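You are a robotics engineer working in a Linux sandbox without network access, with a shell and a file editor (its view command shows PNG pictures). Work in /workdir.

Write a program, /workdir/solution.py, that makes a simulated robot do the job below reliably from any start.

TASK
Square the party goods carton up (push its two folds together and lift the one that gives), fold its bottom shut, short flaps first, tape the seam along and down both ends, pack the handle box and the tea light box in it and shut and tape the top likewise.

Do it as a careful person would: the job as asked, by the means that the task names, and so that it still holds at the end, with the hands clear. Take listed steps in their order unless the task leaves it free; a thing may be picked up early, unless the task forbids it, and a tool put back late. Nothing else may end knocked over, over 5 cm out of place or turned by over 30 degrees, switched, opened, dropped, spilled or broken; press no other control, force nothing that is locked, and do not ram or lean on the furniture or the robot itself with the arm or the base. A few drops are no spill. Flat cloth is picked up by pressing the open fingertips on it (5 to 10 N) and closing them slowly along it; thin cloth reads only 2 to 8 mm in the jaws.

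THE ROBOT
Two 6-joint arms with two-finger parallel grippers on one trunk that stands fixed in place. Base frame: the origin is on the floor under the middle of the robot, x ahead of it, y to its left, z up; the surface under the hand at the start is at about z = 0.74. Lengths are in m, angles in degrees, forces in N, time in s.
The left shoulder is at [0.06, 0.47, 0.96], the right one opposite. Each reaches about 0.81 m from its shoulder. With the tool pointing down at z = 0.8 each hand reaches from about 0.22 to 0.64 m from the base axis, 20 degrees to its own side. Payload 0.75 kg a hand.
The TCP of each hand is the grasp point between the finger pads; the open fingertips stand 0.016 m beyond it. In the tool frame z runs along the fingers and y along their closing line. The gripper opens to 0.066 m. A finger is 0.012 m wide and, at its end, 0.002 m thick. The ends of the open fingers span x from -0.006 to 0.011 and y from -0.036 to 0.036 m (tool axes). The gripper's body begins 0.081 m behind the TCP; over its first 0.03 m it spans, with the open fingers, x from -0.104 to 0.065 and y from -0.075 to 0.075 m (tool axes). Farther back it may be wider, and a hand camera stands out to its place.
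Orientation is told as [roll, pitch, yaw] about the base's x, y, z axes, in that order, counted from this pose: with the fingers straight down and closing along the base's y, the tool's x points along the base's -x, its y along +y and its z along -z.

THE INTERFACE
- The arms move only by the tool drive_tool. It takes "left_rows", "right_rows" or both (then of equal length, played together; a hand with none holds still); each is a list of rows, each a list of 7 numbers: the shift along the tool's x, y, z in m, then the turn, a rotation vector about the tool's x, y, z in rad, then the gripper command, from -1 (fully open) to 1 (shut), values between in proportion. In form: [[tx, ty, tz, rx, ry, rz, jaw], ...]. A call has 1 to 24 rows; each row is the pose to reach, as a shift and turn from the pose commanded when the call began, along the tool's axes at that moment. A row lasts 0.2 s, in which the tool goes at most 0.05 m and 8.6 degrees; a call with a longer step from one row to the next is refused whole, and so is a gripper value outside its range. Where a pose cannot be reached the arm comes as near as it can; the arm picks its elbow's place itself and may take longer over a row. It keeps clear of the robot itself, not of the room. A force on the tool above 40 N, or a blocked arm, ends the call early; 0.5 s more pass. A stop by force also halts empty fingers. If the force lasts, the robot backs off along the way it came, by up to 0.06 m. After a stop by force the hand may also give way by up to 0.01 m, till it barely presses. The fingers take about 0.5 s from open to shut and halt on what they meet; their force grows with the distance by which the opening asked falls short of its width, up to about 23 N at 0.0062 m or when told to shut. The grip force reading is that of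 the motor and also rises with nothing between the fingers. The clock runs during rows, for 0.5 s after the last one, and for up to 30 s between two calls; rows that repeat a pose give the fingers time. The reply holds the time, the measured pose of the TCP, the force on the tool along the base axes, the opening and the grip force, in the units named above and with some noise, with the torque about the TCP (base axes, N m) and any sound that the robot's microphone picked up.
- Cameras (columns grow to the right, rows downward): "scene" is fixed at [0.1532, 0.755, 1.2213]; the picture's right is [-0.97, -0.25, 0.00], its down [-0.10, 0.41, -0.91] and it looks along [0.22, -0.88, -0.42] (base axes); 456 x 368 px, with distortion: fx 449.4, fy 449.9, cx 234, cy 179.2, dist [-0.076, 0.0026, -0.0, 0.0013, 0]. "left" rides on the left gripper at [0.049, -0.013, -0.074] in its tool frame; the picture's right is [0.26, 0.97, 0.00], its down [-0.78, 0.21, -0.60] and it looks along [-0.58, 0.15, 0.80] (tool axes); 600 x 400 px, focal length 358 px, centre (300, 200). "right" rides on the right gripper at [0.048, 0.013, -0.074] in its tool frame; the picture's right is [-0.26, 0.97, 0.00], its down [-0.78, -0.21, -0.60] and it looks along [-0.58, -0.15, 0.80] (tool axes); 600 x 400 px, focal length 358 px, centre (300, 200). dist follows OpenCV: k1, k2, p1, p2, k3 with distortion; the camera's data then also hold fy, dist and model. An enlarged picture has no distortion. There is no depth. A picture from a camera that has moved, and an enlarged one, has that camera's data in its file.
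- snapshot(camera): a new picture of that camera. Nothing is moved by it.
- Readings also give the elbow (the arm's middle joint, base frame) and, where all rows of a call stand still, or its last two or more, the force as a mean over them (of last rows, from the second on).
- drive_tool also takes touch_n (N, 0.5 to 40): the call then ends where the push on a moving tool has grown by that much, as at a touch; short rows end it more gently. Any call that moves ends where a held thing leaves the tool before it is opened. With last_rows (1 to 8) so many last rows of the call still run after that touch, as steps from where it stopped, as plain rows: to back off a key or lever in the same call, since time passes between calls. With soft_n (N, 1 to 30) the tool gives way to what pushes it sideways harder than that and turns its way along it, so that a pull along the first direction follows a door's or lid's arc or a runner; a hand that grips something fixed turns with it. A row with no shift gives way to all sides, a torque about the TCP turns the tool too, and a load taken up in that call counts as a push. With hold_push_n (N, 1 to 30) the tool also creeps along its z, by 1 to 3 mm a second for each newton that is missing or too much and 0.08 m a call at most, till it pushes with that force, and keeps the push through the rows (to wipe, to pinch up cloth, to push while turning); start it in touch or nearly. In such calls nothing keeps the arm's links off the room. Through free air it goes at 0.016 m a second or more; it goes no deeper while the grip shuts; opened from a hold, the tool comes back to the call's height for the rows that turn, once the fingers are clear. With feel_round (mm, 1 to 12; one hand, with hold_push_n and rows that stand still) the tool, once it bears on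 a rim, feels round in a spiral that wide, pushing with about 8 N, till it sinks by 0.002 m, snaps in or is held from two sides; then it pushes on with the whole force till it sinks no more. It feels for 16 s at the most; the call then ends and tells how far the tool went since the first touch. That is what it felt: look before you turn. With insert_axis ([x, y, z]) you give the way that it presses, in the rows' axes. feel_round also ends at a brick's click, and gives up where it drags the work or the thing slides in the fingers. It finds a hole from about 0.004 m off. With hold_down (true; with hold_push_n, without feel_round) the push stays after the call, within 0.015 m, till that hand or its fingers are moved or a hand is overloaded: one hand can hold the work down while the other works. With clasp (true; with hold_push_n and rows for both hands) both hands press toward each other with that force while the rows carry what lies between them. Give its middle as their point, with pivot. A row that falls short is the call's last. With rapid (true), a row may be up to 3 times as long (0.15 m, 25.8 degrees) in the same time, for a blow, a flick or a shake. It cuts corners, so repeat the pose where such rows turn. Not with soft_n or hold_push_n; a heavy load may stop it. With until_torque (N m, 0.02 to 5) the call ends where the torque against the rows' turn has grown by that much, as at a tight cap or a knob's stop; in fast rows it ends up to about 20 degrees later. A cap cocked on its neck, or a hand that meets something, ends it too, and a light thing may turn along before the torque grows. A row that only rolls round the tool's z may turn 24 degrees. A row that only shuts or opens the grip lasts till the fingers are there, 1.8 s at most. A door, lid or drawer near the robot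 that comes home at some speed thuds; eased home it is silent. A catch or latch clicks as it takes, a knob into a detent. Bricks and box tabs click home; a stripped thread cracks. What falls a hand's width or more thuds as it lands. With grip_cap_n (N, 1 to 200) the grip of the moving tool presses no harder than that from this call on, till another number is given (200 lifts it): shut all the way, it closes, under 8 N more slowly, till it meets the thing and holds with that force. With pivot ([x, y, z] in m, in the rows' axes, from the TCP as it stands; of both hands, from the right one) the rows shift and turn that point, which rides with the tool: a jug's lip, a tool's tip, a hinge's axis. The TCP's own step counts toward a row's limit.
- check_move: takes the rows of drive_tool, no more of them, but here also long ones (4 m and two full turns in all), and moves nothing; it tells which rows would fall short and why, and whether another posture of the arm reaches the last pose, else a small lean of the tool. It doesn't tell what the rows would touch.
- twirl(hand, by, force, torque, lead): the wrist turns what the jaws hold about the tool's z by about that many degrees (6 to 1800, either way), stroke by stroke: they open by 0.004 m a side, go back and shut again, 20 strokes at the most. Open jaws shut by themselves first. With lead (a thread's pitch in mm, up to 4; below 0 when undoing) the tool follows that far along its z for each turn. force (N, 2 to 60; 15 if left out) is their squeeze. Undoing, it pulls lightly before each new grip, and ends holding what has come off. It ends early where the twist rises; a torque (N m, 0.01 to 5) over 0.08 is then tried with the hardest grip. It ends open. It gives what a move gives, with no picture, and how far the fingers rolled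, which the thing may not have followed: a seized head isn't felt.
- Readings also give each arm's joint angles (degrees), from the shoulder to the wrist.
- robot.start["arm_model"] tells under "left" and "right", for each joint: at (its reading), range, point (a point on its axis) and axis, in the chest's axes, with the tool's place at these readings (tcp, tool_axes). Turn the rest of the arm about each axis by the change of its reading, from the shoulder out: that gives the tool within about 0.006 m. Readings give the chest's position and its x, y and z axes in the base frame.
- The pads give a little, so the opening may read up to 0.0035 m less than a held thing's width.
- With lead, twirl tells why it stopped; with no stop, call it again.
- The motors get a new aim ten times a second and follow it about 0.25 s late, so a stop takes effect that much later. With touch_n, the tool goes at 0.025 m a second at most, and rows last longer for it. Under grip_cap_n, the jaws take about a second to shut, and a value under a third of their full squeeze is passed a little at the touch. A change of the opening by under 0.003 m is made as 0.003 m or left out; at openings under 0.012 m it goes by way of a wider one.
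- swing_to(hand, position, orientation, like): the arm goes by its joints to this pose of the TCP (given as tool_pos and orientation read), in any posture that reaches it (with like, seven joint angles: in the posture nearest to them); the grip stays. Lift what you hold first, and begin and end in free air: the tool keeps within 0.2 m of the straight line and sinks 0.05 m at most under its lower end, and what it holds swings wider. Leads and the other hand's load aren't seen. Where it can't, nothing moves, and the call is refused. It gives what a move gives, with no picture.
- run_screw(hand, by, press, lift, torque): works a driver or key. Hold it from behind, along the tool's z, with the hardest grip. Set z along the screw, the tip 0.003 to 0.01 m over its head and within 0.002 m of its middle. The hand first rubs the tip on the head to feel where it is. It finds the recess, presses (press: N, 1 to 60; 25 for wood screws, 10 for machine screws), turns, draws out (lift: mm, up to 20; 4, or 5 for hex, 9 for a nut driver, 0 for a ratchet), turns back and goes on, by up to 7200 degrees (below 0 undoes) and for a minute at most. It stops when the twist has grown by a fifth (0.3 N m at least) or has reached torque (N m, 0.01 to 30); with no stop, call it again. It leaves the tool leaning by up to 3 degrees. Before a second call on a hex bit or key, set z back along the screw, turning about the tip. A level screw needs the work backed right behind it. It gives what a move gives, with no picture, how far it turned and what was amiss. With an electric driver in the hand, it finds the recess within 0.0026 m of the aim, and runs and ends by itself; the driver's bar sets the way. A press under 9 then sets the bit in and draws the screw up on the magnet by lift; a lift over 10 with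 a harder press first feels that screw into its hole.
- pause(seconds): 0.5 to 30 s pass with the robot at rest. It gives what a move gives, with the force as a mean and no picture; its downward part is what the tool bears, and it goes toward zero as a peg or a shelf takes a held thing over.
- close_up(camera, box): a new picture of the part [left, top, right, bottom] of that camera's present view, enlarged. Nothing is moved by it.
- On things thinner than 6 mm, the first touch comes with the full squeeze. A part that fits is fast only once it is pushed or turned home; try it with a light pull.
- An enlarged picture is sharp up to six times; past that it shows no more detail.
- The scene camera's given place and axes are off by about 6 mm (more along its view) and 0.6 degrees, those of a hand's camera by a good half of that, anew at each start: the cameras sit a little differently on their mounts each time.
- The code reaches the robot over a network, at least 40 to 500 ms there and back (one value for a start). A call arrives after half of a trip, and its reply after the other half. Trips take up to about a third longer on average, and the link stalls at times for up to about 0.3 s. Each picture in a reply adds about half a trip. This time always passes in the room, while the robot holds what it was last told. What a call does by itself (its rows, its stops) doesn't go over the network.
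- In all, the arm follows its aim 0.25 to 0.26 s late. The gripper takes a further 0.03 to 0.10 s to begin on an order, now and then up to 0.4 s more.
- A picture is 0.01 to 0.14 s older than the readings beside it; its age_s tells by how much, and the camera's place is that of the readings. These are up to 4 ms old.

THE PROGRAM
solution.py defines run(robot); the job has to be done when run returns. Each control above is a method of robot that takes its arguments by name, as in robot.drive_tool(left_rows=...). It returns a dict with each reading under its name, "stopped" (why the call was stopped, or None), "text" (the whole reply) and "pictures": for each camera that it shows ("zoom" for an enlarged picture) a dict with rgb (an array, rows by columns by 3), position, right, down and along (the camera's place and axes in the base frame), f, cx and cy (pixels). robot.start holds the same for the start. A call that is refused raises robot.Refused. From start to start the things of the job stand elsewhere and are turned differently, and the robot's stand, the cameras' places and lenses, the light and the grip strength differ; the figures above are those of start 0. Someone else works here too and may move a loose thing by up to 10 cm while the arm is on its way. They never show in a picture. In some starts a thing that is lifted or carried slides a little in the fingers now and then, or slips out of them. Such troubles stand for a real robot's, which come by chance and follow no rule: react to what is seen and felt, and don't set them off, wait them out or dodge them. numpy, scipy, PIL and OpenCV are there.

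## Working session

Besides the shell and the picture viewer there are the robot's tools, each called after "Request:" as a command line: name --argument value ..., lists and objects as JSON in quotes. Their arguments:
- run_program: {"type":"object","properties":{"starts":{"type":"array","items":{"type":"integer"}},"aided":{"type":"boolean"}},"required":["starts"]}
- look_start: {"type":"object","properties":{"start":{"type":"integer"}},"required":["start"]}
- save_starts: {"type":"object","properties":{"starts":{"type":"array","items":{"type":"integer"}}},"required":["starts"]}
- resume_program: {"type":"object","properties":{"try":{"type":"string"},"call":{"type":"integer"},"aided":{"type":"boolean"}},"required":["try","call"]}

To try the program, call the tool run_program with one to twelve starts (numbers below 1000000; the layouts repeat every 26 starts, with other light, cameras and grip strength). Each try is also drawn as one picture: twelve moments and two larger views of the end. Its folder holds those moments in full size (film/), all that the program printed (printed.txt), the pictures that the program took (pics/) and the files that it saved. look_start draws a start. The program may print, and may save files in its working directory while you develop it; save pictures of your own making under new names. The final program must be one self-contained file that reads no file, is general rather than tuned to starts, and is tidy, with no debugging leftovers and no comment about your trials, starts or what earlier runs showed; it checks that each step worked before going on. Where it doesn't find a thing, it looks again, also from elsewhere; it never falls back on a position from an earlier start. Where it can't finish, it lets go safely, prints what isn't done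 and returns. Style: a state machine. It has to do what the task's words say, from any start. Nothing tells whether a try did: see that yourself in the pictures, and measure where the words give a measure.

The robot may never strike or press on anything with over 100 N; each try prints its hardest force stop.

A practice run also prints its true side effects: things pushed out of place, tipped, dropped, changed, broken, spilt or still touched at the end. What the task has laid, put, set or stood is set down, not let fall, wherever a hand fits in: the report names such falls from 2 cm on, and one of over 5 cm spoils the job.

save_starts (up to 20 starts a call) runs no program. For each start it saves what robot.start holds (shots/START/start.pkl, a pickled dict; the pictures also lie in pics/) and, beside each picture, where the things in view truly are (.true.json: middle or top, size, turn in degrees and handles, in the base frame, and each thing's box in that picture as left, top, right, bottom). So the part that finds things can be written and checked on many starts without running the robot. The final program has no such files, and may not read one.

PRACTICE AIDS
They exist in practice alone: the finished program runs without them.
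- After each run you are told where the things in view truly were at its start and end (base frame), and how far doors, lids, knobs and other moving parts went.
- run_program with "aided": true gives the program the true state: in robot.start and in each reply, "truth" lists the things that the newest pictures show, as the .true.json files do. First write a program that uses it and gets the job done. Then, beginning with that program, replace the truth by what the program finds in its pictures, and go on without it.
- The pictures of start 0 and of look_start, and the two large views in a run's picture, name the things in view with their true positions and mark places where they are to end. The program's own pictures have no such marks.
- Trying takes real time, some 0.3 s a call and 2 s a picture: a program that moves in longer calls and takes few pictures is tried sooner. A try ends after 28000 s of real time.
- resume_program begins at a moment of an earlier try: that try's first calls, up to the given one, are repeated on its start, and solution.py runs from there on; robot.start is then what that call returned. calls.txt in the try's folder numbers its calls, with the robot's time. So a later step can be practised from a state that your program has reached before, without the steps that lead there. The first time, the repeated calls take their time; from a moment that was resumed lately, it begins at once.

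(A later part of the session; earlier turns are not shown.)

Request:
run_program --starts '[130,132,133,134,135,136,139,140,141,142,145,147]'

```text
start 130: the program ran to its end; ended at 906 s after 521 calls; force stops 0; side effects: tape gun is still touched; picture: runs/145_start130/film.png
truly, at the start (base frame, m): handle box middle [0.27, 0.193, 0.759], turned -99.0 degrees; party goods carton inside top [0.222, -0.15, 0.828], turned -64.0 degrees; tea light box middle [0.443, 0.113, 0.758], turned -46.0 degrees; party goods carton left top flap middle [0.345, -0.05, 0.749], turned to 0.0 degrees (shut 90.0, open 0.0); party goods carton front top flap middle [0.364, -0.08, 0.742], turned to 0.0 degrees (shut 90.0, open 0.0); party goods carton back wall middle [0.345, -0.279, 0.752], turned to 178.0 degrees (shut 90.0, open 0.0); party goods carton back top flap middle [0.439, -0.233, 0.752], turned to 0.0 degrees (shut 90.0, open 0.0); party goods carton left wall middle [0.255, -0.094, 0.749], turned to 2.0 degrees (shut 90.0, open 0.0); party goods carton back bottom flap middle [0.252, -0.324, 0.752], turned to 0.0 degrees (shut 90.0, open 0.0); party goods carton front bottom flap middle [0.177, -0.171, 0.742], turned to 0.0 degrees (shut 90.0, open 0.0); party goods carton left bottom flap middle [0.165, -0.138, 0.749], turned to 0.0 degrees (shut 90.0, open 0.0); carton leaflet middle [0.694, -0.292, 0.873], turned -97.0 degrees
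truly, at the end (base frame, m): party goods carton middle [0.332, -0.174, 0.886], turned -1.0 degrees; handle box middle [0.553, 0.211, 0.759], turned 3.0 degrees; party goods carton inside top [0.332, -0.087, 0.941], turned -1.0 degrees; tea light box middle [0.366, 0.211, 0.758], turned 3.0 degrees; blue tape gun middle [0.508, -0.212, 0.769], turned -135.0 degrees; party goods carton right top flap middle [0.455, -0.089, 0.787], turned to -0.0 degrees (shut 90.0, open 0.0); party goods carton right wall middle [0.455, -0.088, 0.886], turned to 89.2 degrees (shut 90.0, open 0.0); party goods carton front top flap middle [0.332, -0.174, 0.783], turned to 0.7 degrees (shut 90.0, open 0.0); carton leaflet middle [0.718, -0.296, 0.873], turned -98.0 degrees; party goods carton right bottom flap middle [0.412, -0.088, 0.943], turned to 90.5 degrees (shut 90.0, open 0.0); party goods carton back top flap middle [0.335, -0.002, 0.783], turned to 1.4 degrees (shut 90.0, open 0.0); party goods carton front bottom flap middle [0.332, -0.131, 0.947], turned to 89.7 degrees (shut 90.0, open 0.0); party goods carton back wall middle [0.335, -0.001, 0.886], turned to 90.8 degrees (shut 90.0, open 0.0); party goods carton back bottom flap middle [0.335, -0.044, 0.947], turned to 90.3 degrees (shut 90.0, open 0.0); party goods carton left top flap middle [0.212, -0.086, 0.787], turned to 0.1 degrees (shut 90.0, open 0.0); party goods carton left bottom flap middle [0.255, -0.087, 0.943], turned to 90.8 degrees (shut 90.0, open 0.0)
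truly, parts that move: party goods carton left top flap turns from 90 (shut) to 0 (open) degrees: 0 at the start, 0 to 0.3 on the way, 0.1 at the end; party goods carton front top flap turns from 90 (shut) to 0 (open) degrees: 0 at the start, -2.5 to 6.2 on the way, 0.7 at the end; party goods carton back wall turns from 90 (shut) to 0 (open) degrees: 178 at the start, 46.6 to 178 on the way, 90.8 at the end; party goods carton back top flap turns from 90 (shut) to 0 (open) degrees: 0 at the start, -4.3 to 9.8 on the way, 1.4 at the end; party goods carton left wall turns from 90 (shut) to 0 (open) degrees: 2 at the start, 2 to 133.4 on the way, 89.2 at the end; party goods carton back bottom flap turns from 90 (shut) to 0 (open) degrees: 0 at the start, -4.9 to 90.4 on the way, 90.3 at the end; party goods carton front bottom flap turns from 90 (shut) to 0 (open) degrees: 0 at the start, -4.1 to 90.3 on the way, 89.7 at the end; party goods carton left bottom flap turns from 90 (shut) to 0 (open) degrees: 0 at the start, -0.3 to 163.3 on the way, 90.8 at the end
take_gun: stopped in row 14 (right hand): the held thing left the tool
tape_near_end: the roller does not meet the near wall
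rips {'far': 3, 'top': 12, 'near': 0}
return_gun: stopped in row 14 (right hand): the held thing left the tool
check_gun_home: the right hand cannot reach [ 0.51  -0.192  0.953]
recover: the right hand cannot reach [ 0.463 -0.207  1.025]
recover: the right hand cannot reach [ 0.463 -0.207  1.025]
recover: the right hand cannot reach [ 0.463 -0.207  1.025]
recover: the right hand cannot reach [ 0.463 -0.207  1.025]
recover: the right hand cannot reach [ 0.463 -0.207  1.025]
recover: the right hand cannot reach [ 0.463 -0.207  1.025]
recover: the right hand cannot reach [ 0.463 -0.207  1.025]
recover: the right hand cannot reach [ 0.463 -0.207  1.025]
recover: the right hand cannot reach [ 0.463 -0.207  1.025]
END bottom recover ['tape the bottom', 'pack the handle box', 'pack the tea light box', 'fold the top shut', 'tape the top', 'put the tape gun back']

start 132: the program ran to its end; ended at 639 s after 366 calls; force stops 0; side effects: none; picture: runs/145_start132/film.png
truly, at the start (base frame, m): party goods carton middle [0.436, -0.219, 0.742], turned -75.0 degrees; handle box middle [0.358, 0.029, 0.759], turned -85.0 degrees; party goods carton inside top [0.383, -0.233, 0.828], turned -75.0 degrees; tea light box middle [0.5, 0.042, 0.758], turned -49.0 degrees; party goods carton back bottom flap middle [0.379, -0.41, 0.752], turned to 0.0 degrees (shut 90.0, open 0.0); party goods carton front bottom flap middle [0.335, -0.246, 0.742], turned to 0.0 degrees (shut 90.0, open 0.0); party goods carton left bottom flap middle [0.33, -0.211, 0.749], turned to 0.0 degrees (shut 90.0, open 0.0); party goods carton back wall middle [0.479, -0.384, 0.752], turned to 178.0 degrees (shut 90.0, open 0.0); party goods carton left wall middle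 [0.427, -0.185, 0.749], turned to 2.0 degrees (shut 90.0, open 0.0); party goods carton back top flap middle [0.579, -0.357, 0.752], turned to 0.0 degrees (shut 90.0, open 0.0); party goods carton front top flap middle [0.536, -0.193, 0.742], turned to 0.0 degrees (shut 90.0, open 0.0); party goods carton left top flap middle [0.523, -0.16, 0.749], turned to 0.0 degrees (shut 90.0, open 0.0)
truly, at the end (base frame, m): party goods carton middle [0.445, -0.223, 0.886], turned 48.0 degrees; handle box middle [0.364, 0.231, 0.759], turned -4.0 degrees; party goods carton inside top [0.381, -0.164, 0.941], turned 48.0 degrees; tea light box middle [0.541, 0.23, 0.758], turned -4.0 degrees; party goods carton front bottom flap middle [0.423, -0.202, 0.978], turned to 44.2 degrees (shut 90.0, open 0.0); party goods carton left bottom flap middle [0.331, -0.222, 0.94], turned to 94.5 degrees (shut 90.0, open 0.0); party goods carton back bottom flap middle [0.328, -0.108, 0.989], turned to 12.7 degrees (shut 90.0, open 0.0); party goods carton left wall middle [0.301, -0.252, 0.886], turned to 87.7 degrees (shut 90.0, open 0.0); party goods carton right bottom flap middle [0.435, -0.102, 0.939], turned to 96.1 degrees (shut 90.0, open 0.0); party goods carton back wall middle [0.321, -0.101, 0.886], turned to 92.3 degrees (shut 90.0, open 0.0); party goods carton right wall middle [0.465, -0.072, 0.886], turned to 87.7 degrees (shut 90.0, open 0.0)
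truly, parts that move: party goods carton back bottom flap turns from 90 (shut) to 0 (open) degrees: 0 at the start, -6.8 to 27.8 on the way, 12.7 at the end; party goods carton front bottom flap turns from 90 (shut) to 0 (open) degrees: 0 at the start, -8.8 to 78.9 on the way, 44.2 at the end; party goods carton left bottom flap turns from 90 (shut) to 0 (open) degrees: 0 at the start, 0 to 167 on the way, 94.5 at the end; party goods carton back wall turns from 90 (shut) to 0 (open) degrees: 178 at the start, 52.6 to 178 on the way, 92.3 at the end; party goods carton left wall turns from 90 (shut) to 0 (open) degrees: 2 at the start, 2 to 127.4 on the way, 87.7 at the end; party goods carton back top flap turns from 90 (shut) to 0 (open) degrees: 0 at the start, -9.6 to 7.3 on the way, 0.8 at the end; party goods carton front top flap turns from 90 (shut) to 0 (open) degrees: 0 at the start, -5.1 to 10.5 on the way, 0.7 at the end; party goods carton left top flap turns from 90 (shut) to 0 (open) degrees: 0 at the start, 0 to 0.1 on the way, 0.1 at the end
tape_far_end: the roller is not found over the seam
rips {}
turn_for_taping: the right hand cannot reach [ 0.524 -0.283  1.088]
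turn_for_taping: the right hand cannot reach [ 0.524 -0.282  1.088]
turn_for_taping: the right hand cannot reach [ 0.524 -0.282  1.088]
turn_for_taping: the right hand cannot reach [ 0.524 -0.282  1.088]
turn_for_taping: the right hand cannot reach [ 0.524 -0.282  1.088]
turn_for_taping: the right hand cannot reach [ 0.524 -0.282  1.088]
turn_for_taping: the right hand cannot reach [ 0.524 -0.281  1.088]
turn_for_taping: the right hand cannot reach [ 0.523 -0.282  1.088]
turn_for_taping: the right hand cannot reach [ 0.524 -0.282  1.088]
turn_for_taping: the right hand cannot reach [ 0.524 -0.282  1.088]
turn_for_taping: the right hand cannot reach [ 0.524 -0.282  1.088]
END bottom None ['fold the bottom shut', 'tape the bottom', 'pack the handle box', 'pack the tea light box', 'fold the top shut', 'tape the top']

start 133: the program ran to its end; ended at 966 s after 500 calls; force stops 2, the hardest at 40 N; side effects: parcel back bottom is still touched; parcel front bottom is still touched; picture: runs/145_start133/film.png
truly, at the start (base frame, m): party goods carton middle [0.53, -0.24, 0.742], turned -103.0 degrees; handle box middle [0.357, 0.13, 0.759], turned 51.0 degrees; party goods carton inside top [0.477, -0.227, 0.828], turned -103.0 degrees; tea light box middle [0.533, 0.037, 0.758], turned -1.0 degrees; party goods carton front bottom flap middle [0.429, -0.216, 0.742], turned to 0.0 degrees (shut 90.0, open 0.0); party goods carton left bottom flap middle [0.441, -0.182, 0.749], turned to 0.0 degrees (shut 90.0, open 0.0); party goods carton back bottom flap middle [0.39, -0.381, 0.752], turned to 0.0 degrees (shut 90.0, open 0.0); party goods carton left wall middle [0.538, -0.206, 0.749], turned to 2.0 degrees (shut 90.0, open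 0.0); party goods carton back wall middle [0.491, -0.405, 0.752], turned to 178.0 degrees (shut 90.0, open 0.0); party goods carton left top flap middle [0.635, -0.229, 0.749], turned to 0.0 degrees (shut 90.0, open 0.0); party goods carton front top flap middle [0.631, -0.264, 0.742], turned to 0.0 degrees (shut 90.0, open 0.0); party goods carton back top flap middle [0.592, -0.429, 0.752], turned to 0.0 degrees (shut 90.0, open 0.0)
truly, at the end (base frame, m): handle box middle [0.37, 0.212, 0.759], turned -1.0 degrees; party goods carton inside top [0.336, -0.146, 0.941], turned -21.0 degrees; tea light box middle [0.546, 0.213, 0.758], turned -1.0 degrees; party goods carton left bottom flap middle [0.264, -0.121, 0.939], turned to 95.9 degrees (shut 90.0, open 0.0); party goods carton left wall middle [0.225, -0.104, 0.886], turned to 87.7 degrees (shut 90.0, open 0.0); party goods carton back bottom flap middle [0.357, -0.108, 0.949], turned to 87.9 degrees (shut 90.0, open 0.0); party goods carton front bottom flap middle [0.32, -0.187, 0.947], turned to 90.4 degrees (shut 90.0, open 0.0); blue tape gun middle [0.55, -0.737, 0.769], turned 50.0 degrees; party goods carton back wall middle [0.372, -0.067, 0.886], turned to 92.3 degrees (shut 90.0, open 0.0); party goods carton left top flap middle [0.225, -0.104, 0.786], turned to 0.0 degrees (shut 90.0, open 0.0); party goods carton back top flap middle [0.373, -0.066, 0.783], turned to -1.1 degrees (shut 90.0, open 0.0); party goods carton right wall middle [0.453, -0.19, 0.887], turned to 87.7 degrees (shut 90.0, open 0.0)
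truly, parts that move: party goods carton front bottom flap turns from 90 (shut) to 0 (open) degrees: 0 at the start, -6.7 to 90.5 on the way, 90.4 at the end; party goods carton left bottom flap turns from 90 (shut) to 0 (open) degrees: 0 at the start, 0 to 166.8 on the way, 95.9 at the end; party goods carton back bottom flap turns from 90 (shut) to 0 (open) degrees: 0 at the start, -6.2 to 90.3 on the way, 87.9 at the end; party goods carton left wall turns from 90 (shut) to 0 (open) degrees: 2 at the start, 2 to 129 on the way, 87.7 at the end; party goods carton back wall turns from 90 (shut) to 0 (open) degrees: 178 at the start, 51 to 178 on the way, 92.3 at the end; party goods carton left top flap turns from 90 (shut) to 0 (open) degrees: 0 at the start, 0 to 0 on the way, 0 at the end; party goods carton front top flap turns from 90 (shut) to 0 (open) degrees: 0 at the start, -1 to 3.1 on the way, 3.1 at the end; party goods carton back top flap turns from 90 (shut) to 0 (open) degrees: 0 at the start, -1.1 to 3.8 on the way, -1.1 at the end
take_gun: stopped in row 15 (right hand): the held thing left the tool
take_gun: stopped in row 6 (right hand): the force on the tool passed its limit at 40 N (the readings are from after the stop)
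take_gun: the tape gun is not seen
take_gun: stopped in row 2 (right hand): the force on the tool passed its limit at 40 N (the readings are from after the stop)
take_gun: the tape gun is not seen
tape_far_end: the roller does not pass the far wall's edge
check_gun_home: the right hand cannot reach [ 0.562 -0.786  0.929]
check_gun_home: the right hand cannot reach [ 0.568 -0.787  0.929]
check_gun_home: the right hand cannot reach [ 0.563 -0.783  0.929]
check_gun_home: the right hand cannot reach [ 0.57  -0.788  0.929]
rips {'far': 2}
take_gun: the tape gun is not seen
take_gun: the tape gun is not seen
take_gun: the tape gun is not seen
END bottom recover ['tape the bottom', 'pack the handle box', 'pack the tea light box', 'fold the top shut', 'tape the top', 'put the tape gun back']

start 134: the program ran to its end; ended at 1598 s after 959 calls; force stops 0; side effects: none; picture: runs/145_start134/film.png
truly, at the start (base frame, m): party goods carton middle [0.461, -0.122, 0.742], turned -114.0 degrees; handle box middle [0.381, 0.197, 0.759], turned -94.0 degrees; party goods carton inside top [0.411, -0.1, 0.828], turned -114.0 degrees; tea light box middle [0.609, 0.115, 0.758], turned -65.0 degrees; small bucket middle [0.51, 0.644, 0.794], turned -102.0 degrees; cord end middle [0.337, 0.573, 0.746], turned 180.0 degrees; small bucket middle [0.525, 0.812, 0.794], turned -76.0 degrees; party goods carton back bottom flap middle [0.296, -0.234, 0.752], turned to 0.0 degrees (shut 90.0, open 0.0); party goods carton front bottom flap middle [0.366, -0.079, 0.742], turned to 0.0 degrees (shut 90.0, open 0.0); party goods carton left bottom flap middle [0.384, -0.049, 0.749], turned to 0.0 degrees (shut 90.0, open 0.0); party goods carton back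 wall middle [0.391, -0.277, 0.752], turned to 178.0 degrees (shut 90.0, open 0.0); party goods carton left wall middle [0.475, -0.09, 0.749], turned to 2.0 degrees (shut 90.0, open 0.0); small bucket middle [0.515, 0.98, 0.794], turned -86.0 degrees; party goods carton left top flap middle [0.566, -0.131, 0.749], turned to 0.0 degrees (shut 90.0, open 0.0); party goods carton back top flap middle [0.486, -0.319, 0.752], turned to 0.0 degrees (shut 90.0, open 0.0); party goods carton front top flap middle [0.556, -0.164, 0.742], turned to 0.0 degrees (shut 90.0, open 0.0)
truly, at the end (base frame, m): party goods carton middle [0.379, -0.19, 0.802], turned 167.0 degrees; party goods carton back top flap middle [0.401, -0.061, 0.863], turned to 90.2 degrees (shut 90.0, open 0.0); party goods carton back wall middle [0.411, -0.019, 0.802], turned to 92.3 degrees (shut 90.0, open 0.0); party goods carton left top flap middle [0.471, -0.123, 0.859], turned to 90.0 degrees (shut 90.0, open 0.0); party goods carton right top flap middle [0.318, -0.085, 0.858], turned to 91.1 degrees (shut 90.0, open 0.0); party goods carton front top flap middle [0.388, -0.147, 0.863], turned to 90.1 degrees (shut 90.0, open 0.0); party goods carton left wall middle [0.513, -0.131, 0.802], turned to 87.7 degrees (shut 90.0, open 0.0); party goods carton right wall middle [0.276, -0.077, 0.802], turned to 87.7 degrees (shut 90.0, open 0.0)
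truly, parts that move: party goods carton back bottom flap turns from 90 (shut) to 0 (open) degrees: 0 at the start, -1.5 to 90.4 on the way, 90.1 at the end; party goods carton front bottom flap turns from 90 (shut) to 0 (open) degrees: 0 at the start, -1.1 to 90.6 on the way, 90 at the end; party goods carton left bottom flap turns from 90 (shut) to 0 (open) degrees: 0 at the start, -1.1 to 163.9 on the way, 89.7 at the end; party goods carton back wall turns from 90 (shut) to 0 (open) degrees: 178 at the start, 45 to 178 on the way, 92.3 at the end; party goods carton left wall turns from 90 (shut) to 0 (open) degrees: 2 at the start, 2 to 135 on the way, 87.7 at the end; party goods carton left top flap turns from 90 (shut) to 0 (open) degrees: 0 at the start, 0 to 149 on the way, 90 at the end; party goods carton back top flap turns from 90 (shut) to 0 (open) degrees: 0 at the start, -3 to 90.3 on the way, 90.2 at the end; party goods carton front top flap turns from 90 (shut) to 0 (open) degrees: 0 at the start, -6.7 to 90.4 on the way, 90.1 at the end
square_up: stopped in row 5 (right hand): the held thing left the tool
square_up: stopped in row 9 (right hand): the held thing left the tool
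square_up: stopped in row 7 (right hand): the held thing left the tool
tape_far_end: the roller is not found over the seam
rips {}
rips {'far': 4, 'top': 14, 'near': 3}
pack handle box -0.004501681318937689 [0.3 1.3 3.8]
pack tea light box 0.0021713516481420836 [  8.4 -10.6   6.3]
rips {'far': 5, 'top': 14, 'near': 4}
END top None []

start 135: the program ran to its end; ended at 1325 s after 759 calls; force stops 0; side effects: none; picture: runs/145_start135/film.png
truly, at the start (base frame, m): party goods carton middle [0.448, -0.249, 0.742], turned -111.0 degrees; handle box middle [0.389, 0.091, 0.759], turned -104.0 degrees; party goods carton inside top [0.397, -0.229, 0.828], turned -111.0 degrees; tea light box middle [0.527, 0.058, 0.758], turned -24.0 degrees; party goods carton back wall middle [0.385, -0.407, 0.752], turned to 178.0 degrees (shut 90.0, open 0.0); party goods carton back top flap middle [0.482, -0.445, 0.752], turned to 0.0 degrees (shut 90.0, open 0.0); party goods carton back bottom flap middle [0.289, -0.369, 0.752], turned to 0.0 degrees (shut 90.0, open 0.0); party goods carton left wall middle [0.46, -0.216, 0.749], turned to 2.0 degrees (shut 90.0, open 0.0); party goods carton right bottom flap middle [0.28, -0.403, 0.745], turned to -0.0 degrees (shut 90.0, open 0.0); party goods carton front top flap middle [0.544, -0.287, 0.742], turned to 0.0 degrees (shut 90.0, open 0.0); party goods carton left top flap middle [0.553, -0.253, 0.749], turned to 0.0 degrees (shut 90.0, open 0.0); party goods carton front bottom flap middle [0.351, -0.211, 0.742], turned to 0.0 degrees (shut 90.0, open 0.0); party goods carton left bottom flap middle [0.367, -0.18, 0.749], turned to 0.0 degrees (shut 90.0, open 0.0); carton leaflet middle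 [0.752, -0.271, 0.873], turned -92.0 degrees; blue tape gun middle [0.398, -0.693, 0.769], turned 7.0 degrees
truly, at the end (base frame, m): party goods carton middle [0.372, -0.188, 0.802], turned 163.0 degrees; party goods carton back top flap middle [0.404, -0.061, 0.863], turned to 90.2 degrees (shut 90.0, open 0.0); party goods carton back wall middle [0.417, -0.02, 0.802], turned to 91.9 degrees (shut 90.0, open 0.0); party goods carton left top flap middle [0.469, -0.127, 0.859], turned to 90.0 degrees (shut 90.0, open 0.0); party goods carton right top flap middle [0.319, -0.08, 0.858], turned to 91.0 degrees (shut 90.0, open 0.0); party goods carton front top flap middle [0.385, -0.146, 0.863], turned to 90.2 degrees (shut 90.0, open 0.0); party goods carton left wall middle [0.511, -0.138, 0.802], turned to 88.1 degrees (shut 90.0, open 0.0); party goods carton right wall middle [0.278, -0.069, 0.802], turned to 88.1 degrees (shut 90.0, open 0.0)
truly, parts that move: party goods carton back wall turns from 90 (shut) to 0 (open) degrees: 178 at the start, 49.6 to 178 on the way, 91.9 at the end; party goods carton back top flap turns from 90 (shut) to 0 (open) degrees: 0 at the start, -4.6 to 90.3 on the way, 90.2 at the end; party goods carton back bottom flap turns from 90 (shut) to 0 (open) degrees: 0 at the start, -5.3 to 90.3 on the way, 90 at the end; party goods carton left wall turns from 90 (shut) to 0 (open) degrees: 2 at the start, 2 to 130.4 on the way, 88.1 at the end; party goods carton right bottom flap turns from 90 (shut) to 0 (open) degrees: -0 at the start, -1.5 to 163 on the way, 89.7 at the end; party goods carton front top flap turns from 90 (shut) to 0 (open) degrees: 0 at the start, -5 to 90.3 on the way, 90.2 at the end; party goods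 carton left top flap turns from 90 (shut) to 0 (open) degrees: 0 at the start, -1.6 to 148.9 on the way, 90 at the end; party goods carton front bottom flap turns from 90 (shut) to 0 (open) degrees: 0 at the start, -4.7 to 90.3 on the way, 90 at the end
rips {'far': 5, 'top': 11, 'near': 3}
pack handle box -0.0037016813189376663 [-1.4  4.7  4.9]
pack tea light box 0.0025713516481420395 [ 5.5 -6.6  6.8]
tape_far_end: the tape has not stuck on the seam
rips {'far': 5, 'top': 0}
rips {'far': 11, 'top': 11, 'near': 3}
END top None []

start 136: the program ran to its end; ended at 1046 s after 633 calls; force stops 0; side effects: none; picture: runs/145_start136/film.png
truly, at the start (base frame, m): handle box middle [0.266, 0.337, 0.759], turned 62.0 degrees; party goods carton inside top [0.337, -0.042, 0.828], turned -116.0 degrees; tea light box middle [0.409, 0.279, 0.758], turned 119.0 degrees; party goods carton left wall middle [0.401, -0.034, 0.749], turned to 2.0 degrees (shut 90.0, open 0.0); party goods carton front bottom flap middle [0.293, -0.021, 0.742], turned to 0.0 degrees (shut 90.0, open 0.0); party goods carton back wall middle [0.312, -0.219, 0.752], turned to 178.0 degrees (shut 90.0, open 0.0); party goods carton left bottom flap middle [0.311, 0.009, 0.749], turned to 0.0 degrees (shut 90.0, open 0.0); party goods carton back bottom flap middle [0.218, -0.174, 0.752], turned to 0.0 degrees (shut 90.0, open 0.0); party goods carton left top flap middle [0.491, -0.078, 0.749], turned to 0.0 degrees (shut 90.0, open 0.0); party goods carton front top flap middle [0.479, -0.111, 0.742], turned to 0.0 degrees (shut 90.0, open 0.0); party goods carton back top flap middle [0.405, -0.264, 0.752], turned to 0.0 degrees (shut 90.0, open 0.0); carton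 leaflet middle [0.696, -0.043, 0.873], turned -88.0 degrees
truly, at the end (base frame, m): party goods carton middle [0.375, -0.19, 0.802], turned 165.0 degrees; party goods carton back top flap middle [0.403, -0.063, 0.863], turned to 90.2 degrees (shut 90.0, open 0.0); party goods carton back wall middle [0.415, -0.021, 0.802], turned to 91.9 degrees (shut 90.0, open 0.0); party goods carton left top flap middle [0.471, -0.127, 0.859], turned to 90.0 degrees (shut 90.0, open 0.0); party goods carton right top flap middle [0.319, -0.084, 0.857], turned to 92.2 degrees (shut 90.0, open 0.0); party goods carton front top flap middle [0.386, -0.148, 0.863], turned to 90.2 degrees (shut 90.0, open 0.0); party goods carton left wall middle [0.513, -0.137, 0.802], turned to 88.1 degrees (shut 90.0, open 0.0); party goods carton right wall middle [0.277, -0.074, 0.802], turned to 88.1 degrees (shut 90.0, open 0.0); carton leaflet middle [0.696, -0.043, 0.873], turned -88.0 degrees
truly, parts that move: party goods carton left wall turns from 90 (shut) to 0 (open) degrees: 2 at the start, 2 to 129.3 on the way, 88.1 at the end; party goods carton front bottom flap turns from 90 (shut) to 0 (open) degrees: 0 at the start, -5.1 to 90.4 on the way, 90 at the end; party goods carton back wall turns from 90 (shut) to 0 (open) degrees: 178 at the start, 50.7 to 178 on the way, 91.9 at the end; party goods carton left bottom flap turns from 90 (shut) to 0 (open) degrees: 0 at the start, 0 to 166.4 on the way, 89.7 at the end; party goods carton back bottom flap turns from 90 (shut) to 0 (open) degrees: 0 at the start, -3.6 to 90.3 on the way, 90 at the end; party goods carton left top flap turns from 90 (shut) to 0 (open) degrees: 0 at the start, -0.8 to 148.7 on the way, 90 at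 the end; party goods carton front top flap turns from 90 (shut) to 0 (open) degrees: 0 at the start, -5.2 to 90.3 on the way, 90.2 at the end; party goods carton back top flap turns from 90 (shut) to 0 (open) degrees: 0 at the start, -6.7 to 90.3 on the way, 90.2 at the end
rips {'far': 3, 'top': 11, 'near': 3}
pack handle box 0.0069983186810623765 [-1.8  4.8 10.5]
pack tea light box 0.008071351648141989 [-6.4 11.5 17.5]
rips {'far': 3, 'top': 14, 'near': 3}
END top None []

start 139: the program ran to its end; ended at 1245 s after 710 calls; force stops 0; side effects: none; picture: runs/145_start139/film.png
truly, at the start (base frame, m): handle box middle [0.262, 0.004, 0.759], turned 120.0 degrees; party goods carton inside top [0.218, -0.248, 0.828], turned -80.0 degrees; tea light box middle [0.486, 0.065, 0.758], turned -109.0 degrees; small bucket middle [0.41, 0.544, 0.794], turned -102.0 degrees; small bucket middle [0.425, 0.712, 0.794], turned -76.0 degrees; party goods carton back wall middle [0.3, -0.406, 0.752], turned to 178.0 degrees (shut 90.0, open 0.0); party goods carton back bottom flap middle [0.198, -0.423, 0.752], turned to 0.0 degrees (shut 90.0, open 0.0); cord end middle [0.237, 0.473, 0.746], turned 180.0 degrees; party goods carton back top flap middle [0.402, -0.389, 0.752], turned to 0.0 degrees (shut 90.0, open 0.0); party goods carton left wall middle [0.266, -0.204, 0.749], turned to 2.0 degrees (shut 90.0, open 0.0); cord end middle [0.191, 0.473, 0.746], turned 0.0 degrees; party goods carton left bottom flap middle [0.167, -0.22, 0.749], turned to 0.0 degrees (shut 90.0, open 0.0); party goods carton front top flap middle [0.374, -0.221, 0.742], turned to 0.0 degrees (shut 90.0, open 0.0); party goods carton left top flap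 middle [0.364, -0.187, 0.749], turned to 0.0 degrees (shut 90.0, open 0.0); small bucket middle [0.415, 0.88, 0.794], turned -86.0 degrees; blue tape gun middle [0.404, -0.639, 0.769], turned 3.0 degrees
truly, at the end (base frame, m): party goods carton middle [0.372, -0.207, 0.802], turned 167.0 degrees; party goods carton back top flap middle [0.395, -0.078, 0.863], turned to 90.1 degrees (shut 90.0, open 0.0); party goods carton back wall middle [0.405, -0.036, 0.802], turned to 92.1 degrees (shut 90.0, open 0.0); party goods carton left top flap middle [0.465, -0.141, 0.859], turned to 89.9 degrees (shut 90.0, open 0.0); party goods carton right top flap middle [0.312, -0.102, 0.858], turned to 91.2 degrees (shut 90.0, open 0.0); party goods carton front top flap middle [0.381, -0.165, 0.863], turned to 90.2 degrees (shut 90.0, open 0.0); party goods carton left wall middle [0.507, -0.149, 0.802], turned to 87.9 degrees (shut 90.0, open 0.0); party goods carton right wall middle [0.27, -0.094, 0.802], turned to 87.9 degrees (shut 90.0, open 0.0)
truly, parts that move: party goods carton back wall turns from 90 (shut) to 0 (open) degrees: 178 at the start, 45 to 178 on the way, 92.1 at the end; party goods carton back bottom flap turns from 90 (shut) to 0 (open) degrees: 0 at the start, -6.1 to 90.3 on the way, 90 at the end; party goods carton back top flap turns from 90 (shut) to 0 (open) degrees: 0 at the start, -6.8 to 90.3 on the way, 90.1 at the end; party goods carton left wall turns from 90 (shut) to 0 (open) degrees: 2 at the start, 2 to 135 on the way, 87.9 at the end; party goods carton left bottom flap turns from 90 (shut) to 0 (open) degrees: 0 at the start, -2.8 to 163.1 on the way, 89.8 at the end; party goods carton front top flap turns from 90 (shut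) to 0 (open) degrees: 0 at the start, -5.7 to 90.3 on the way, 90.2 at the end; party goods carton left top flap turns from 90 (shut) to 0 (open) degrees: 0 at the start, -3.6 to 149.2 on the way, 89.9 at the end; party goods carton front bottom flap turns from 90 (shut) to 0 (open) degrees: 0 at the start, -4.7 to 90.3 on the way, 90 at the end
square_up: stopped in row 6 (right hand): the arm was blocked
rips {'far': 5, 'top': 12, 'near': 4}
pack handle box -0.0029016813189376434 [-0.1 -0.4  2.7]
pack tea light box 0.0027713516481420175 [-1.3  2.  10.1]
rips {'far': 5, 'top': 10, 'near': 3}
END top None []

start 140: the program ran to its end; ended at 1242 s after 664 calls; force stops 0; side effects: none; picture: runs/145_start140/film.png
truly, at the start (base frame, m): party goods carton middle [0.489, -0.229, 0.742], turned -90.0 degrees; handle box middle [0.34, 0.103, 0.759], turned 109.0 degrees; party goods carton inside top [0.434, -0.229, 0.828], turned -90.0 degrees; tea light box middle [0.475, 0.004, 0.758], turned 88.0 degrees; party goods carton back bottom flap middle [0.385, -0.399, 0.752], turned to 0.0 degrees (shut 90.0, open 0.0); party goods carton front bottom flap middle [0.385, -0.229, 0.742], turned to 0.0 degrees (shut 90.0, open 0.0); party goods carton left bottom flap middle [0.389, -0.194, 0.749], turned to 0.0 degrees (shut 90.0, open 0.0); party goods carton right bottom flap middle [0.389, -0.434, 0.745], turned to -0.0 degrees (shut 90.0, open 0.0); party goods carton back wall middle [0.489, -0.399, 0.752], turned to 178.0 degrees (shut 90.0, open 0.0); party goods carton left wall middle [0.489, -0.194, 0.749], turned to 2.0 degrees (shut 90.0, open 0.0); party goods carton left top flap middle [0.589, -0.194, 0.749], turned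 to 0.0 degrees (shut 90.0, open 0.0); party goods carton back top flap middle [0.592, -0.399, 0.752], turned to 0.0 degrees (shut 90.0, open 0.0); party goods carton front top flap middle [0.593, -0.229, 0.742], turned to 0.0 degrees (shut 90.0, open 0.0)
truly, at the end (base frame, m): party goods carton middle [0.369, -0.206, 0.802], turned 164.0 degrees; party goods carton back top flap middle [0.399, -0.079, 0.863], turned to 90.3 degrees (shut 90.0, open 0.0); party goods carton back wall middle [0.41, -0.037, 0.802], turned to 92.3 degrees (shut 90.0, open 0.0); party goods carton left top flap middle [0.465, -0.144, 0.859], turned to 90.5 degrees (shut 90.0, open 0.0); party goods carton right top flap middle [0.315, -0.099, 0.857], turned to 92.4 degrees (shut 90.0, open 0.0); party goods carton front top flap middle [0.381, -0.164, 0.863], turned to 90.2 degrees (shut 90.0, open 0.0); party goods carton left wall middle [0.507, -0.154, 0.802], turned to 87.7 degrees (shut 90.0, open 0.0); party goods carton right wall middle [0.273, -0.088, 0.802], turned to 87.7 degrees (shut 90.0, open 0.0)
truly, parts that move: party goods carton back bottom flap turns from 90 (shut) to 0 (open) degrees: 0 at the start, -9.8 to 90.3 on the way, 90 at the end; party goods carton front bottom flap turns from 90 (shut) to 0 (open) degrees: 0 at the start, -9.6 to 90.4 on the way, 90 at the end; party goods carton left bottom flap turns from 90 (shut) to 0 (open) degrees: 0 at the start, 0 to 162.5 on the way, 89.7 at the end; party goods carton right bottom flap turns from 90 (shut) to 0 (open) degrees: -0 at the start, -0 to 163.2 on the way, 89.7 at the end; party goods carton back wall turns from 90 (shut) to 0 (open) degrees: 178 at the start, 51.3 to 178 on the way, 92.3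 at the end; party goods carton left wall turns from 90 (shut) to 0 (open) degrees: 2 at the start, 2 to 128.7 on the way, 87.7 at the end; party goods carton left top flap turns from 90 (shut) to 0 (open) degrees: 0 at the start, -1.4 to 149.2 on the way, 90.5 at the end; party goods carton back top flap turns from 90 (shut) to 0 (open) degrees: 0 at the start, -3.3 to 90.3 on the way, 90.3 at the end
return_gun: stopped in row 9 (right hand): the held thing left the tool
rips {'far': 4, 'top': 10, 'near': 3}
pack handle box -0.0011016813189376196 [-0.5  1.4  6.4]
pack tea light box 0.0027713516481420175 [-5.3  9.6  9. ]
rips {'far': 5, 'top': 11, 'near': 4}
END top None []

start 141: the program ran to its end; ended at 1115 s after 670 calls; force stops 0; side effects: none; picture: runs/145_start141/film.png
truly, at the start (base frame, m): handle box middle [0.396, 0.103, 0.759], turned 93.0 degrees; party goods carton inside top [0.406, -0.117, 0.828], turned -103.0 degrees; tea light box middle [0.515, 0.172, 0.758], turned -24.0 degrees; party goods carton back bottom flap middle [0.32, -0.272, 0.752], turned to 0.0 degrees (shut 90.0, open 0.0); party goods carton left bottom flap middle [0.369, -0.073, 0.749], turned to 0.0 degrees (shut 90.0, open 0.0); party goods carton back wall middle [0.421, -0.295, 0.752], turned to 178.0 degrees (shut 90.0, open 0.0); party goods carton front bottom flap middle [0.358, -0.106, 0.742], turned to 0.0 degrees (shut 90.0, open 0.0); party goods carton left wall middle [0.467, -0.095, 0.749], turned to 2.0 degrees (shut 90.0, open 0.0); party goods carton back top flap middle [0.522, -0.318, 0.752], turned to 0.0 degrees (shut 90.0, open 0.0); party goods carton front top flap middle [0.56, -0.152, 0.742], turned to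 0.0 degrees (shut 90.0, open 0.0); party goods carton left top flap middle [0.564, -0.117, 0.749], turned to 0.0 degrees (shut 90.0, open 0.0); blue tape gun middle [0.404, -0.551, 0.769], turned 10.0 degrees
truly, at the end (base frame, m): party goods carton middle [0.386, -0.194, 0.802], turned 170.0 degrees; party goods carton back top flap middle [0.404, -0.065, 0.863], turned to 90.2 degrees (shut 90.0, open 0.0); party goods carton left top flap middle [0.476, -0.123, 0.859], turned to 89.9 degrees (shut 90.0, open 0.0); party goods carton back wall middle [0.411, -0.022, 0.802], turned to 91.5 degrees (shut 90.0, open 0.0); party goods carton right top flap middle [0.321, -0.094, 0.859], turned to 89.9 degrees (shut 90.0, open 0.0); party goods carton front top flap middle [0.393, -0.152, 0.863], turned to 89.8 degrees (shut 90.0, open 0.0); party goods carton left wall middle [0.519, -0.129, 0.802], turned to 88.5 degrees (shut 90.0, open 0.0); party goods carton right wall middle [0.279, -0.088, 0.802], turned to 88.5 degrees (shut 90.0, open 0.0); blue tape gun middle [0.401, -0.544, 0.769], turned 10.0 degrees
truly, parts that move: party goods carton back bottom flap turns from 90 (shut) to 0 (open) degrees: 0 at the start, -4 to 90.3 on the way, 90 at the end; party goods carton left bottom flap turns from 90 (shut) to 0 (open) degrees: 0 at the start, -2.7 to 160.9 on the way, 89.7 at the end; party goods carton back wall turns from 90 (shut) to 0 (open) degrees: 178 at the start, 45 to 178 on the way, 91.5 at the end; party goods carton front bottom flap turns from 90 (shut) to 0 (open) degrees: 0 at the start, -2.5 to 90.3 on the way, 90 at the end; party goods carton left wall turns from 90 (shut) to 0 (open) degrees: 2 at the start, 2 to 135 on the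 way, 88.5 at the end; party goods carton back top flap turns from 90 (shut) to 0 (open) degrees: 0 at the start, -5.7 to 90.3 on the way, 90.2 at the end; party goods carton front top flap turns from 90 (shut) to 0 (open) degrees: 0 at the start, -1.8 to 90.3 on the way, 89.8 at the end; party goods carton left top flap turns from 90 (shut) to 0 (open) degrees: 0 at the start, 0 to 148.8 on the way, 89.9 at the end
rips {'far': 4, 'top': 11, 'near': 3}
pack handle box -0.0038016813189376553 [ 0.4 -3.1  1.9]
pack tea light box -0.0009286483518579081 [-6.6  7.9  8.4]
rips {'far': 5, 'top': 12, 'near': 4}
END top None []

start 142: the program ran to its end; ended at 1570 s after 960 calls; force stops 0; side effects: none; picture: runs/145_start142/film.png
truly, at the start (base frame, m): party goods carton middle [0.38, -0.13, 0.742], turned -90.0 degrees; handle box middle [0.262, 0.162, 0.759], turned 89.0 degrees; party goods carton inside top [0.325, -0.13, 0.828], turned -90.0 degrees; tea light box middle [0.448, 0.176, 0.758], turned -83.0 degrees; party goods carton back wall middle [0.38, -0.3, 0.752], turned to 178.0 degrees (shut 90.0, open 0.0); party goods carton back bottom flap middle [0.276, -0.3, 0.752], turned to 0.0 degrees (shut 90.0, open 0.0); party goods carton front bottom flap middle [0.276, -0.13, 0.742], turned to 0.0 degrees (shut 90.0, open 0.0); party goods carton left wall middle [0.38, -0.095, 0.749], turned to 2.0 degrees (shut 90.0, open 0.0); party goods carton left bottom flap middle [0.28, -0.095, 0.749], turned to 0.0 degrees (shut 90.0, open 0.0); party goods carton back top flap middle [0.484, -0.3, 0.752], turned to 0.0 degrees (shut 90.0, open 0.0); party goods carton front top flap middle [0.484, -0.13, 0.742], turned to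 0.0 degrees (shut 90.0, open 0.0); party goods carton left top flap middle [0.48, -0.095, 0.749], turned to 0.0 degrees (shut 90.0, open 0.0)
truly, at the end (base frame, m): party goods carton middle [0.353, -0.181, 0.802], turned 159.0 degrees; party goods carton back top flap middle [0.393, -0.057, 0.863], turned to 90.1 degrees (shut 90.0, open 0.0); party goods carton back wall middle [0.408, -0.017, 0.802], turned to 92.2 degrees (shut 90.0, open 0.0); party goods carton right top flap middle [0.307, -0.07, 0.858], turned to 92.2 degrees (shut 90.0, open 0.0); party goods carton left top flap middle [0.454, -0.128, 0.859], turned to 89.9 degrees (shut 90.0, open 0.0); party goods carton front top flap middle [0.368, -0.141, 0.863], turned to 90.2 degrees (shut 90.0, open 0.0); party goods carton right wall middle [0.266, -0.056, 0.802], turned to 87.8 degrees (shut 90.0, open 0.0); party goods carton left wall middle [0.495, -0.142, 0.802], turned to 87.8 degrees (shut 90.0, open 0.0)
truly, parts that move: party goods carton back wall turns from 90 (shut) to 0 (open) degrees: 178 at the start, 50.8 to 178 on the way, 92.2 at the end; party goods carton back bottom flap turns from 90 (shut) to 0 (open) degrees: 0 at the start, -11.9 to 90.3 on the way, 90 at the end; party goods carton front bottom flap turns from 90 (shut) to 0 (open) degrees: 0 at the start, -10.5 to 90.4 on the way, 90 at the end; party goods carton left wall turns from 90 (shut) to 0 (open) degrees: 2 at the start, 2 to 129.2 on the way, 87.8 at the end; party goods carton left bottom flap turns from 90 (shut) to 0 (open) degrees: 0 at the start, 0 to 166.3 on the way, 89.7 at the end; party goods carton back top flap turns from 90 (shut) to 0 (open) degrees: 0 at the start, -5.2 to 90.4 on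 the way, 90.1 at the end; party goods carton front top flap turns from 90 (shut) to 0 (open) degrees: 0 at the start, -7 to 90.3 on the way, 90.2 at the end; party goods carton left top flap turns from 90 (shut) to 0 (open) degrees: 0 at the start, -1 to 148.8 on the way, 89.9 at the end
rips {'far': 4, 'top': 11, 'near': 3}
pack handle box 9.83186810623593e-05 [-2.5  4.   8.1]
pack tea light box 0.004871351648142008 [-5.1  8.1 12.1]
tape_far_end: the roller is not seen
rips {'far': 4, 'top': 3}
tape_far_end: the roller is not seen
rips {'far': 8, 'top': 5}
tape_far_end: the roller is not seen
rips {'far': 12, 'top': 8}
rips {'far': 15, 'top': 19, 'near': 4}
END top None []

start 145: the program ran to its end; ended at 1129 s after 673 calls; force stops 0; side effects: none; picture: runs/145_start145/film.png
truly, at the start (base frame, m): party goods carton middle [0.295, -0.102, 0.742], turned -70.0 degrees; handle box middle [0.294, 0.181, 0.759], turned 98.0 degrees; party goods carton inside top [0.244, -0.121, 0.828], turned -70.0 degrees; tea light box middle [0.427, 0.163, 0.758], turned -115.0 degrees; party goods carton left wall middle [0.283, -0.069, 0.749], turned to 2.0 degrees (shut 90.0, open 0.0); party goods carton back wall middle [0.353, -0.262, 0.752], turned to 178.0 degrees (shut 90.0, open 0.0); party goods carton front top flap middle [0.393, -0.067, 0.742], turned to 0.0 degrees (shut 90.0, open 0.0); party goods carton left top flap middle [0.377, -0.035, 0.749], turned to 0.0 degrees (shut 90.0, open 0.0); party goods carton front bottom flap middle [0.198, -0.138, 0.742], turned to 0.0 degrees (shut 90.0, open 0.0); party goods carton left bottom flap middle [0.189, -0.104, 0.749], turned to 0.0 degrees (shut 90.0, open 0.0); party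 goods carton back top flap middle [0.451, -0.226, 0.752], turned to 0.0 degrees (shut 90.0, open 0.0); party goods carton back bottom flap middle [0.256, -0.297, 0.752], turned to 0.0 degrees (shut 90.0, open 0.0); carton leaflet middle [0.683, -0.224, 0.873], turned -87.0 degrees
truly, at the end (base frame, m): party goods carton middle [0.381, -0.195, 0.802], turned 168.0 degrees; party goods carton back top flap middle [0.404, -0.066, 0.863], turned to 90.2 degrees (shut 90.0, open 0.0); party goods carton back wall middle [0.413, -0.024, 0.802], turned to 91.6 degrees (shut 90.0, open 0.0); party goods carton left top flap middle [0.474, -0.127, 0.858], turned to 91.1 degrees (shut 90.0, open 0.0); party goods carton right top flap middle [0.32, -0.092, 0.858], turned to 91.0 degrees (shut 90.0, open 0.0); party goods carton front top flap middle [0.39, -0.152, 0.863], turned to 89.7 degrees (shut 90.0, open 0.0); party goods carton left wall middle [0.516, -0.134, 0.802], turned to 88.4 degrees (shut 90.0, open 0.0); party goods carton right wall middle [0.278, -0.084, 0.802], turned to 88.4 degrees (shut 90.0, open 0.0); blue tape gun middle [0.351, -0.54, 0.769], turned 4.0 degrees
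truly, parts that move: party goods carton left wall turns from 90 (shut) to 0 (open) degrees: 2 at the start, 2 to 135 on the way, 88.4 at the end; party goods carton back wall turns from 90 (shut) to 0 (open) degrees: 178 at the start, 45 to 178 on the way, 91.6 at the end; party goods carton front top flap turns from 90 (shut) to 0 (open) degrees: 0 at the start, -2.5 to 90.3 on the way, 89.7 at the end; party goods carton left top flap turns from 90 (shut) to 0 (open) degrees: 0 at the start, 0 to 165.5 on the way, 91.1 at the end; party goods carton front bottom flap turns from 90 (shut) to 0 (open) degrees: 0 at the start, -4.2 to 90.3 on the way, 90 at the end; party goods carton left bottom flap turns from 90 (shut) to 0 (open) degrees: 0 at the start, -1.8 to 158.2 on the way, 89.8 at the end; party goods carton back top flap turns from 90 (shut) to 0 (open) degrees: 0 at the start, -6.2 to 90.3 on the way, 90.2 at the end; party goods carton back bottom flap turns from 90 (shut) to 0 (open) degrees: 0 at the start, -4.3 to 90.3 on the way, 90 at the end
make_room: the tea light box is not seen
rips {'far': 5, 'top': 12, 'near': 3}
pack handle box -0.0037016813189375553 [ 2.5 -2.2  3.7]
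pack tea light box 0.0013713516481420607 [-4.5  4.9  9. ]
rips {'far': 5, 'top': 12, 'near': 3}
END top None []

start 147: the program ran to its end; ended at 1169 s after 681 calls; force stops 0; side effects: parcel back top is still touched; parcel front top is still touched; picture: runs/145_start147/film.png
truly, at the start (base frame, m): party goods carton middle [0.404, -0.048, 0.742], turned -80.0 degrees; handle box middle [0.32, 0.164, 0.759], turned 39.0 degrees; party goods carton inside top [0.35, -0.057, 0.828], turned -80.0 degrees; tea light box middle [0.522, 0.239, 0.758], turned -4.0 degrees; party goods carton front bottom flap middle [0.302, -0.065, 0.742], turned to 0.0 degrees (shut 90.0, open 0.0); party goods carton left bottom flap middle [0.3, -0.03, 0.749], turned to 0.0 degrees (shut 90.0, open 0.0); party goods carton back bottom flap middle [0.33, -0.233, 0.752], turned to 0.0 degrees (shut 90.0, open 0.0); party goods carton left wall middle [0.398, -0.014, 0.749], turned to 2.0 degrees (shut 90.0, open 0.0); party goods carton back wall middle [0.433, -0.216, 0.752], turned to 178.0 degrees (shut 90.0, open 0.0); party goods carton left top flap middle [0.497, 0.003, 0.749], turned to 0.0 degrees (shut 90.0, open 0.0); party goods carton front top flap middle [0.507, -0.031, 0.742], turned to 0.0 degrees (shut 90.0, open 0.0); party goods carton back top flap middle [0.535, -0.198, 0.752], turned to 0.0 degrees (shut 90.0, open 0.0)
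truly, at the end (base frame, m): party goods carton right top flap middle [0.315, -0.081, 0.858], turned to 91.3 degrees (shut 90.0, open 0.0); party goods carton back top flap middle [0.398, -0.058, 0.863], turned to 90.3 degrees (shut 90.0, open 0.0); party goods carton front top flap middle [0.384, -0.144, 0.863], turned to 90.3 degrees (shut 90.0, open 0.0); party goods carton right wall middle [0.272, -0.073, 0.802], turned to 87.8 degrees (shut 90.0, open 0.0); party goods carton back wall middle [0.408, -0.016, 0.802], turned to 92.2 degrees (shut 90.0, open 0.0); blue tape gun middle [0.663, -0.529, 0.769], turned 122.0 degrees; party goods carton left top flap middle [0.467, -0.121, 0.858], turned to 91.1 degrees (shut 90.0, open 0.0); party goods carton left wall middle [0.509, -0.129, 0.802], turned to 87.8 degrees (shut 90.0, open 0.0); carton leaflet middle [0.764, -0.135, 0.873], turned -90.0 degrees
truly, parts that move: party goods carton front bottom flap turns from 90 (shut) to 0 (open) degrees: 0 at the start, -2 to 90.4 on the way, 90 at the end; party goods carton left bottom flap turns from 90 (shut) to 0 (open) degrees: 0 at the start, -0.8 to 163.4 on the way, 89.8 at the end; party goods carton back bottom flap turns from 90 (shut) to 0 (open) degrees: 0 at the start, -3.5 to 90.3 on the way, 90 at the end; party goods carton left wall turns from 90 (shut) to 0 (open) degrees: 2 at the start, 2 to 135 on the way, 87.8 at the end; party goods carton back wall turns from 90 (shut) to 0 (open) degrees: 178 at the start, 45 to 178 on the way, 92.2 at the end; party goods carton left top flap turns from 90 (shut) to 0 (open) degrees: 0 at the start, 0 to 149.2 on the way, 91.1 at the end; party goods carton front top flap turns from 90 (shut) to 0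 (open) degrees: 0 at the start, -4.4 to 90.4 on the way, 90.3 at the end; party goods carton back top flap turns from 90 (shut) to 0 (open) degrees: 0 at the start, -4.1 to 90.3 on the way, 90.3 at the end
make_room: stopped in row 5 (left hand): the held thing left the tool
return_gun: stopped in row 11 (right hand): the held thing left the tool
check_gun_home: the right hand cannot reach [ 0.64  -0.625  0.929]
check_gun_home: the tape gun is not seen
check_gun_home: the tape gun is not seen
check_gun_home: the right hand cannot reach [ 0.633 -0.611  0.929]
rips {'far': 3, 'top': 11, 'near': 3}
pack handle box -0.0022016813189377205 [ 3.  -3.7  4.3]
pack tea light box 7.13516481419818e-05 [-0.5  3.1  6.4]
take_gun: the tape gun is not seen
take_gun: the tape gun is not seen
take_gun: the tape gun is not seen
take_gun: the right hand cannot reach [ 0.629 -0.609  0.929]
take_gun: the tape gun is not seen
take_gun: the tape gun is not seen
take_gun: the tape gun is not seen
END top recover ['tape the top', 'put the tape gun back']
```

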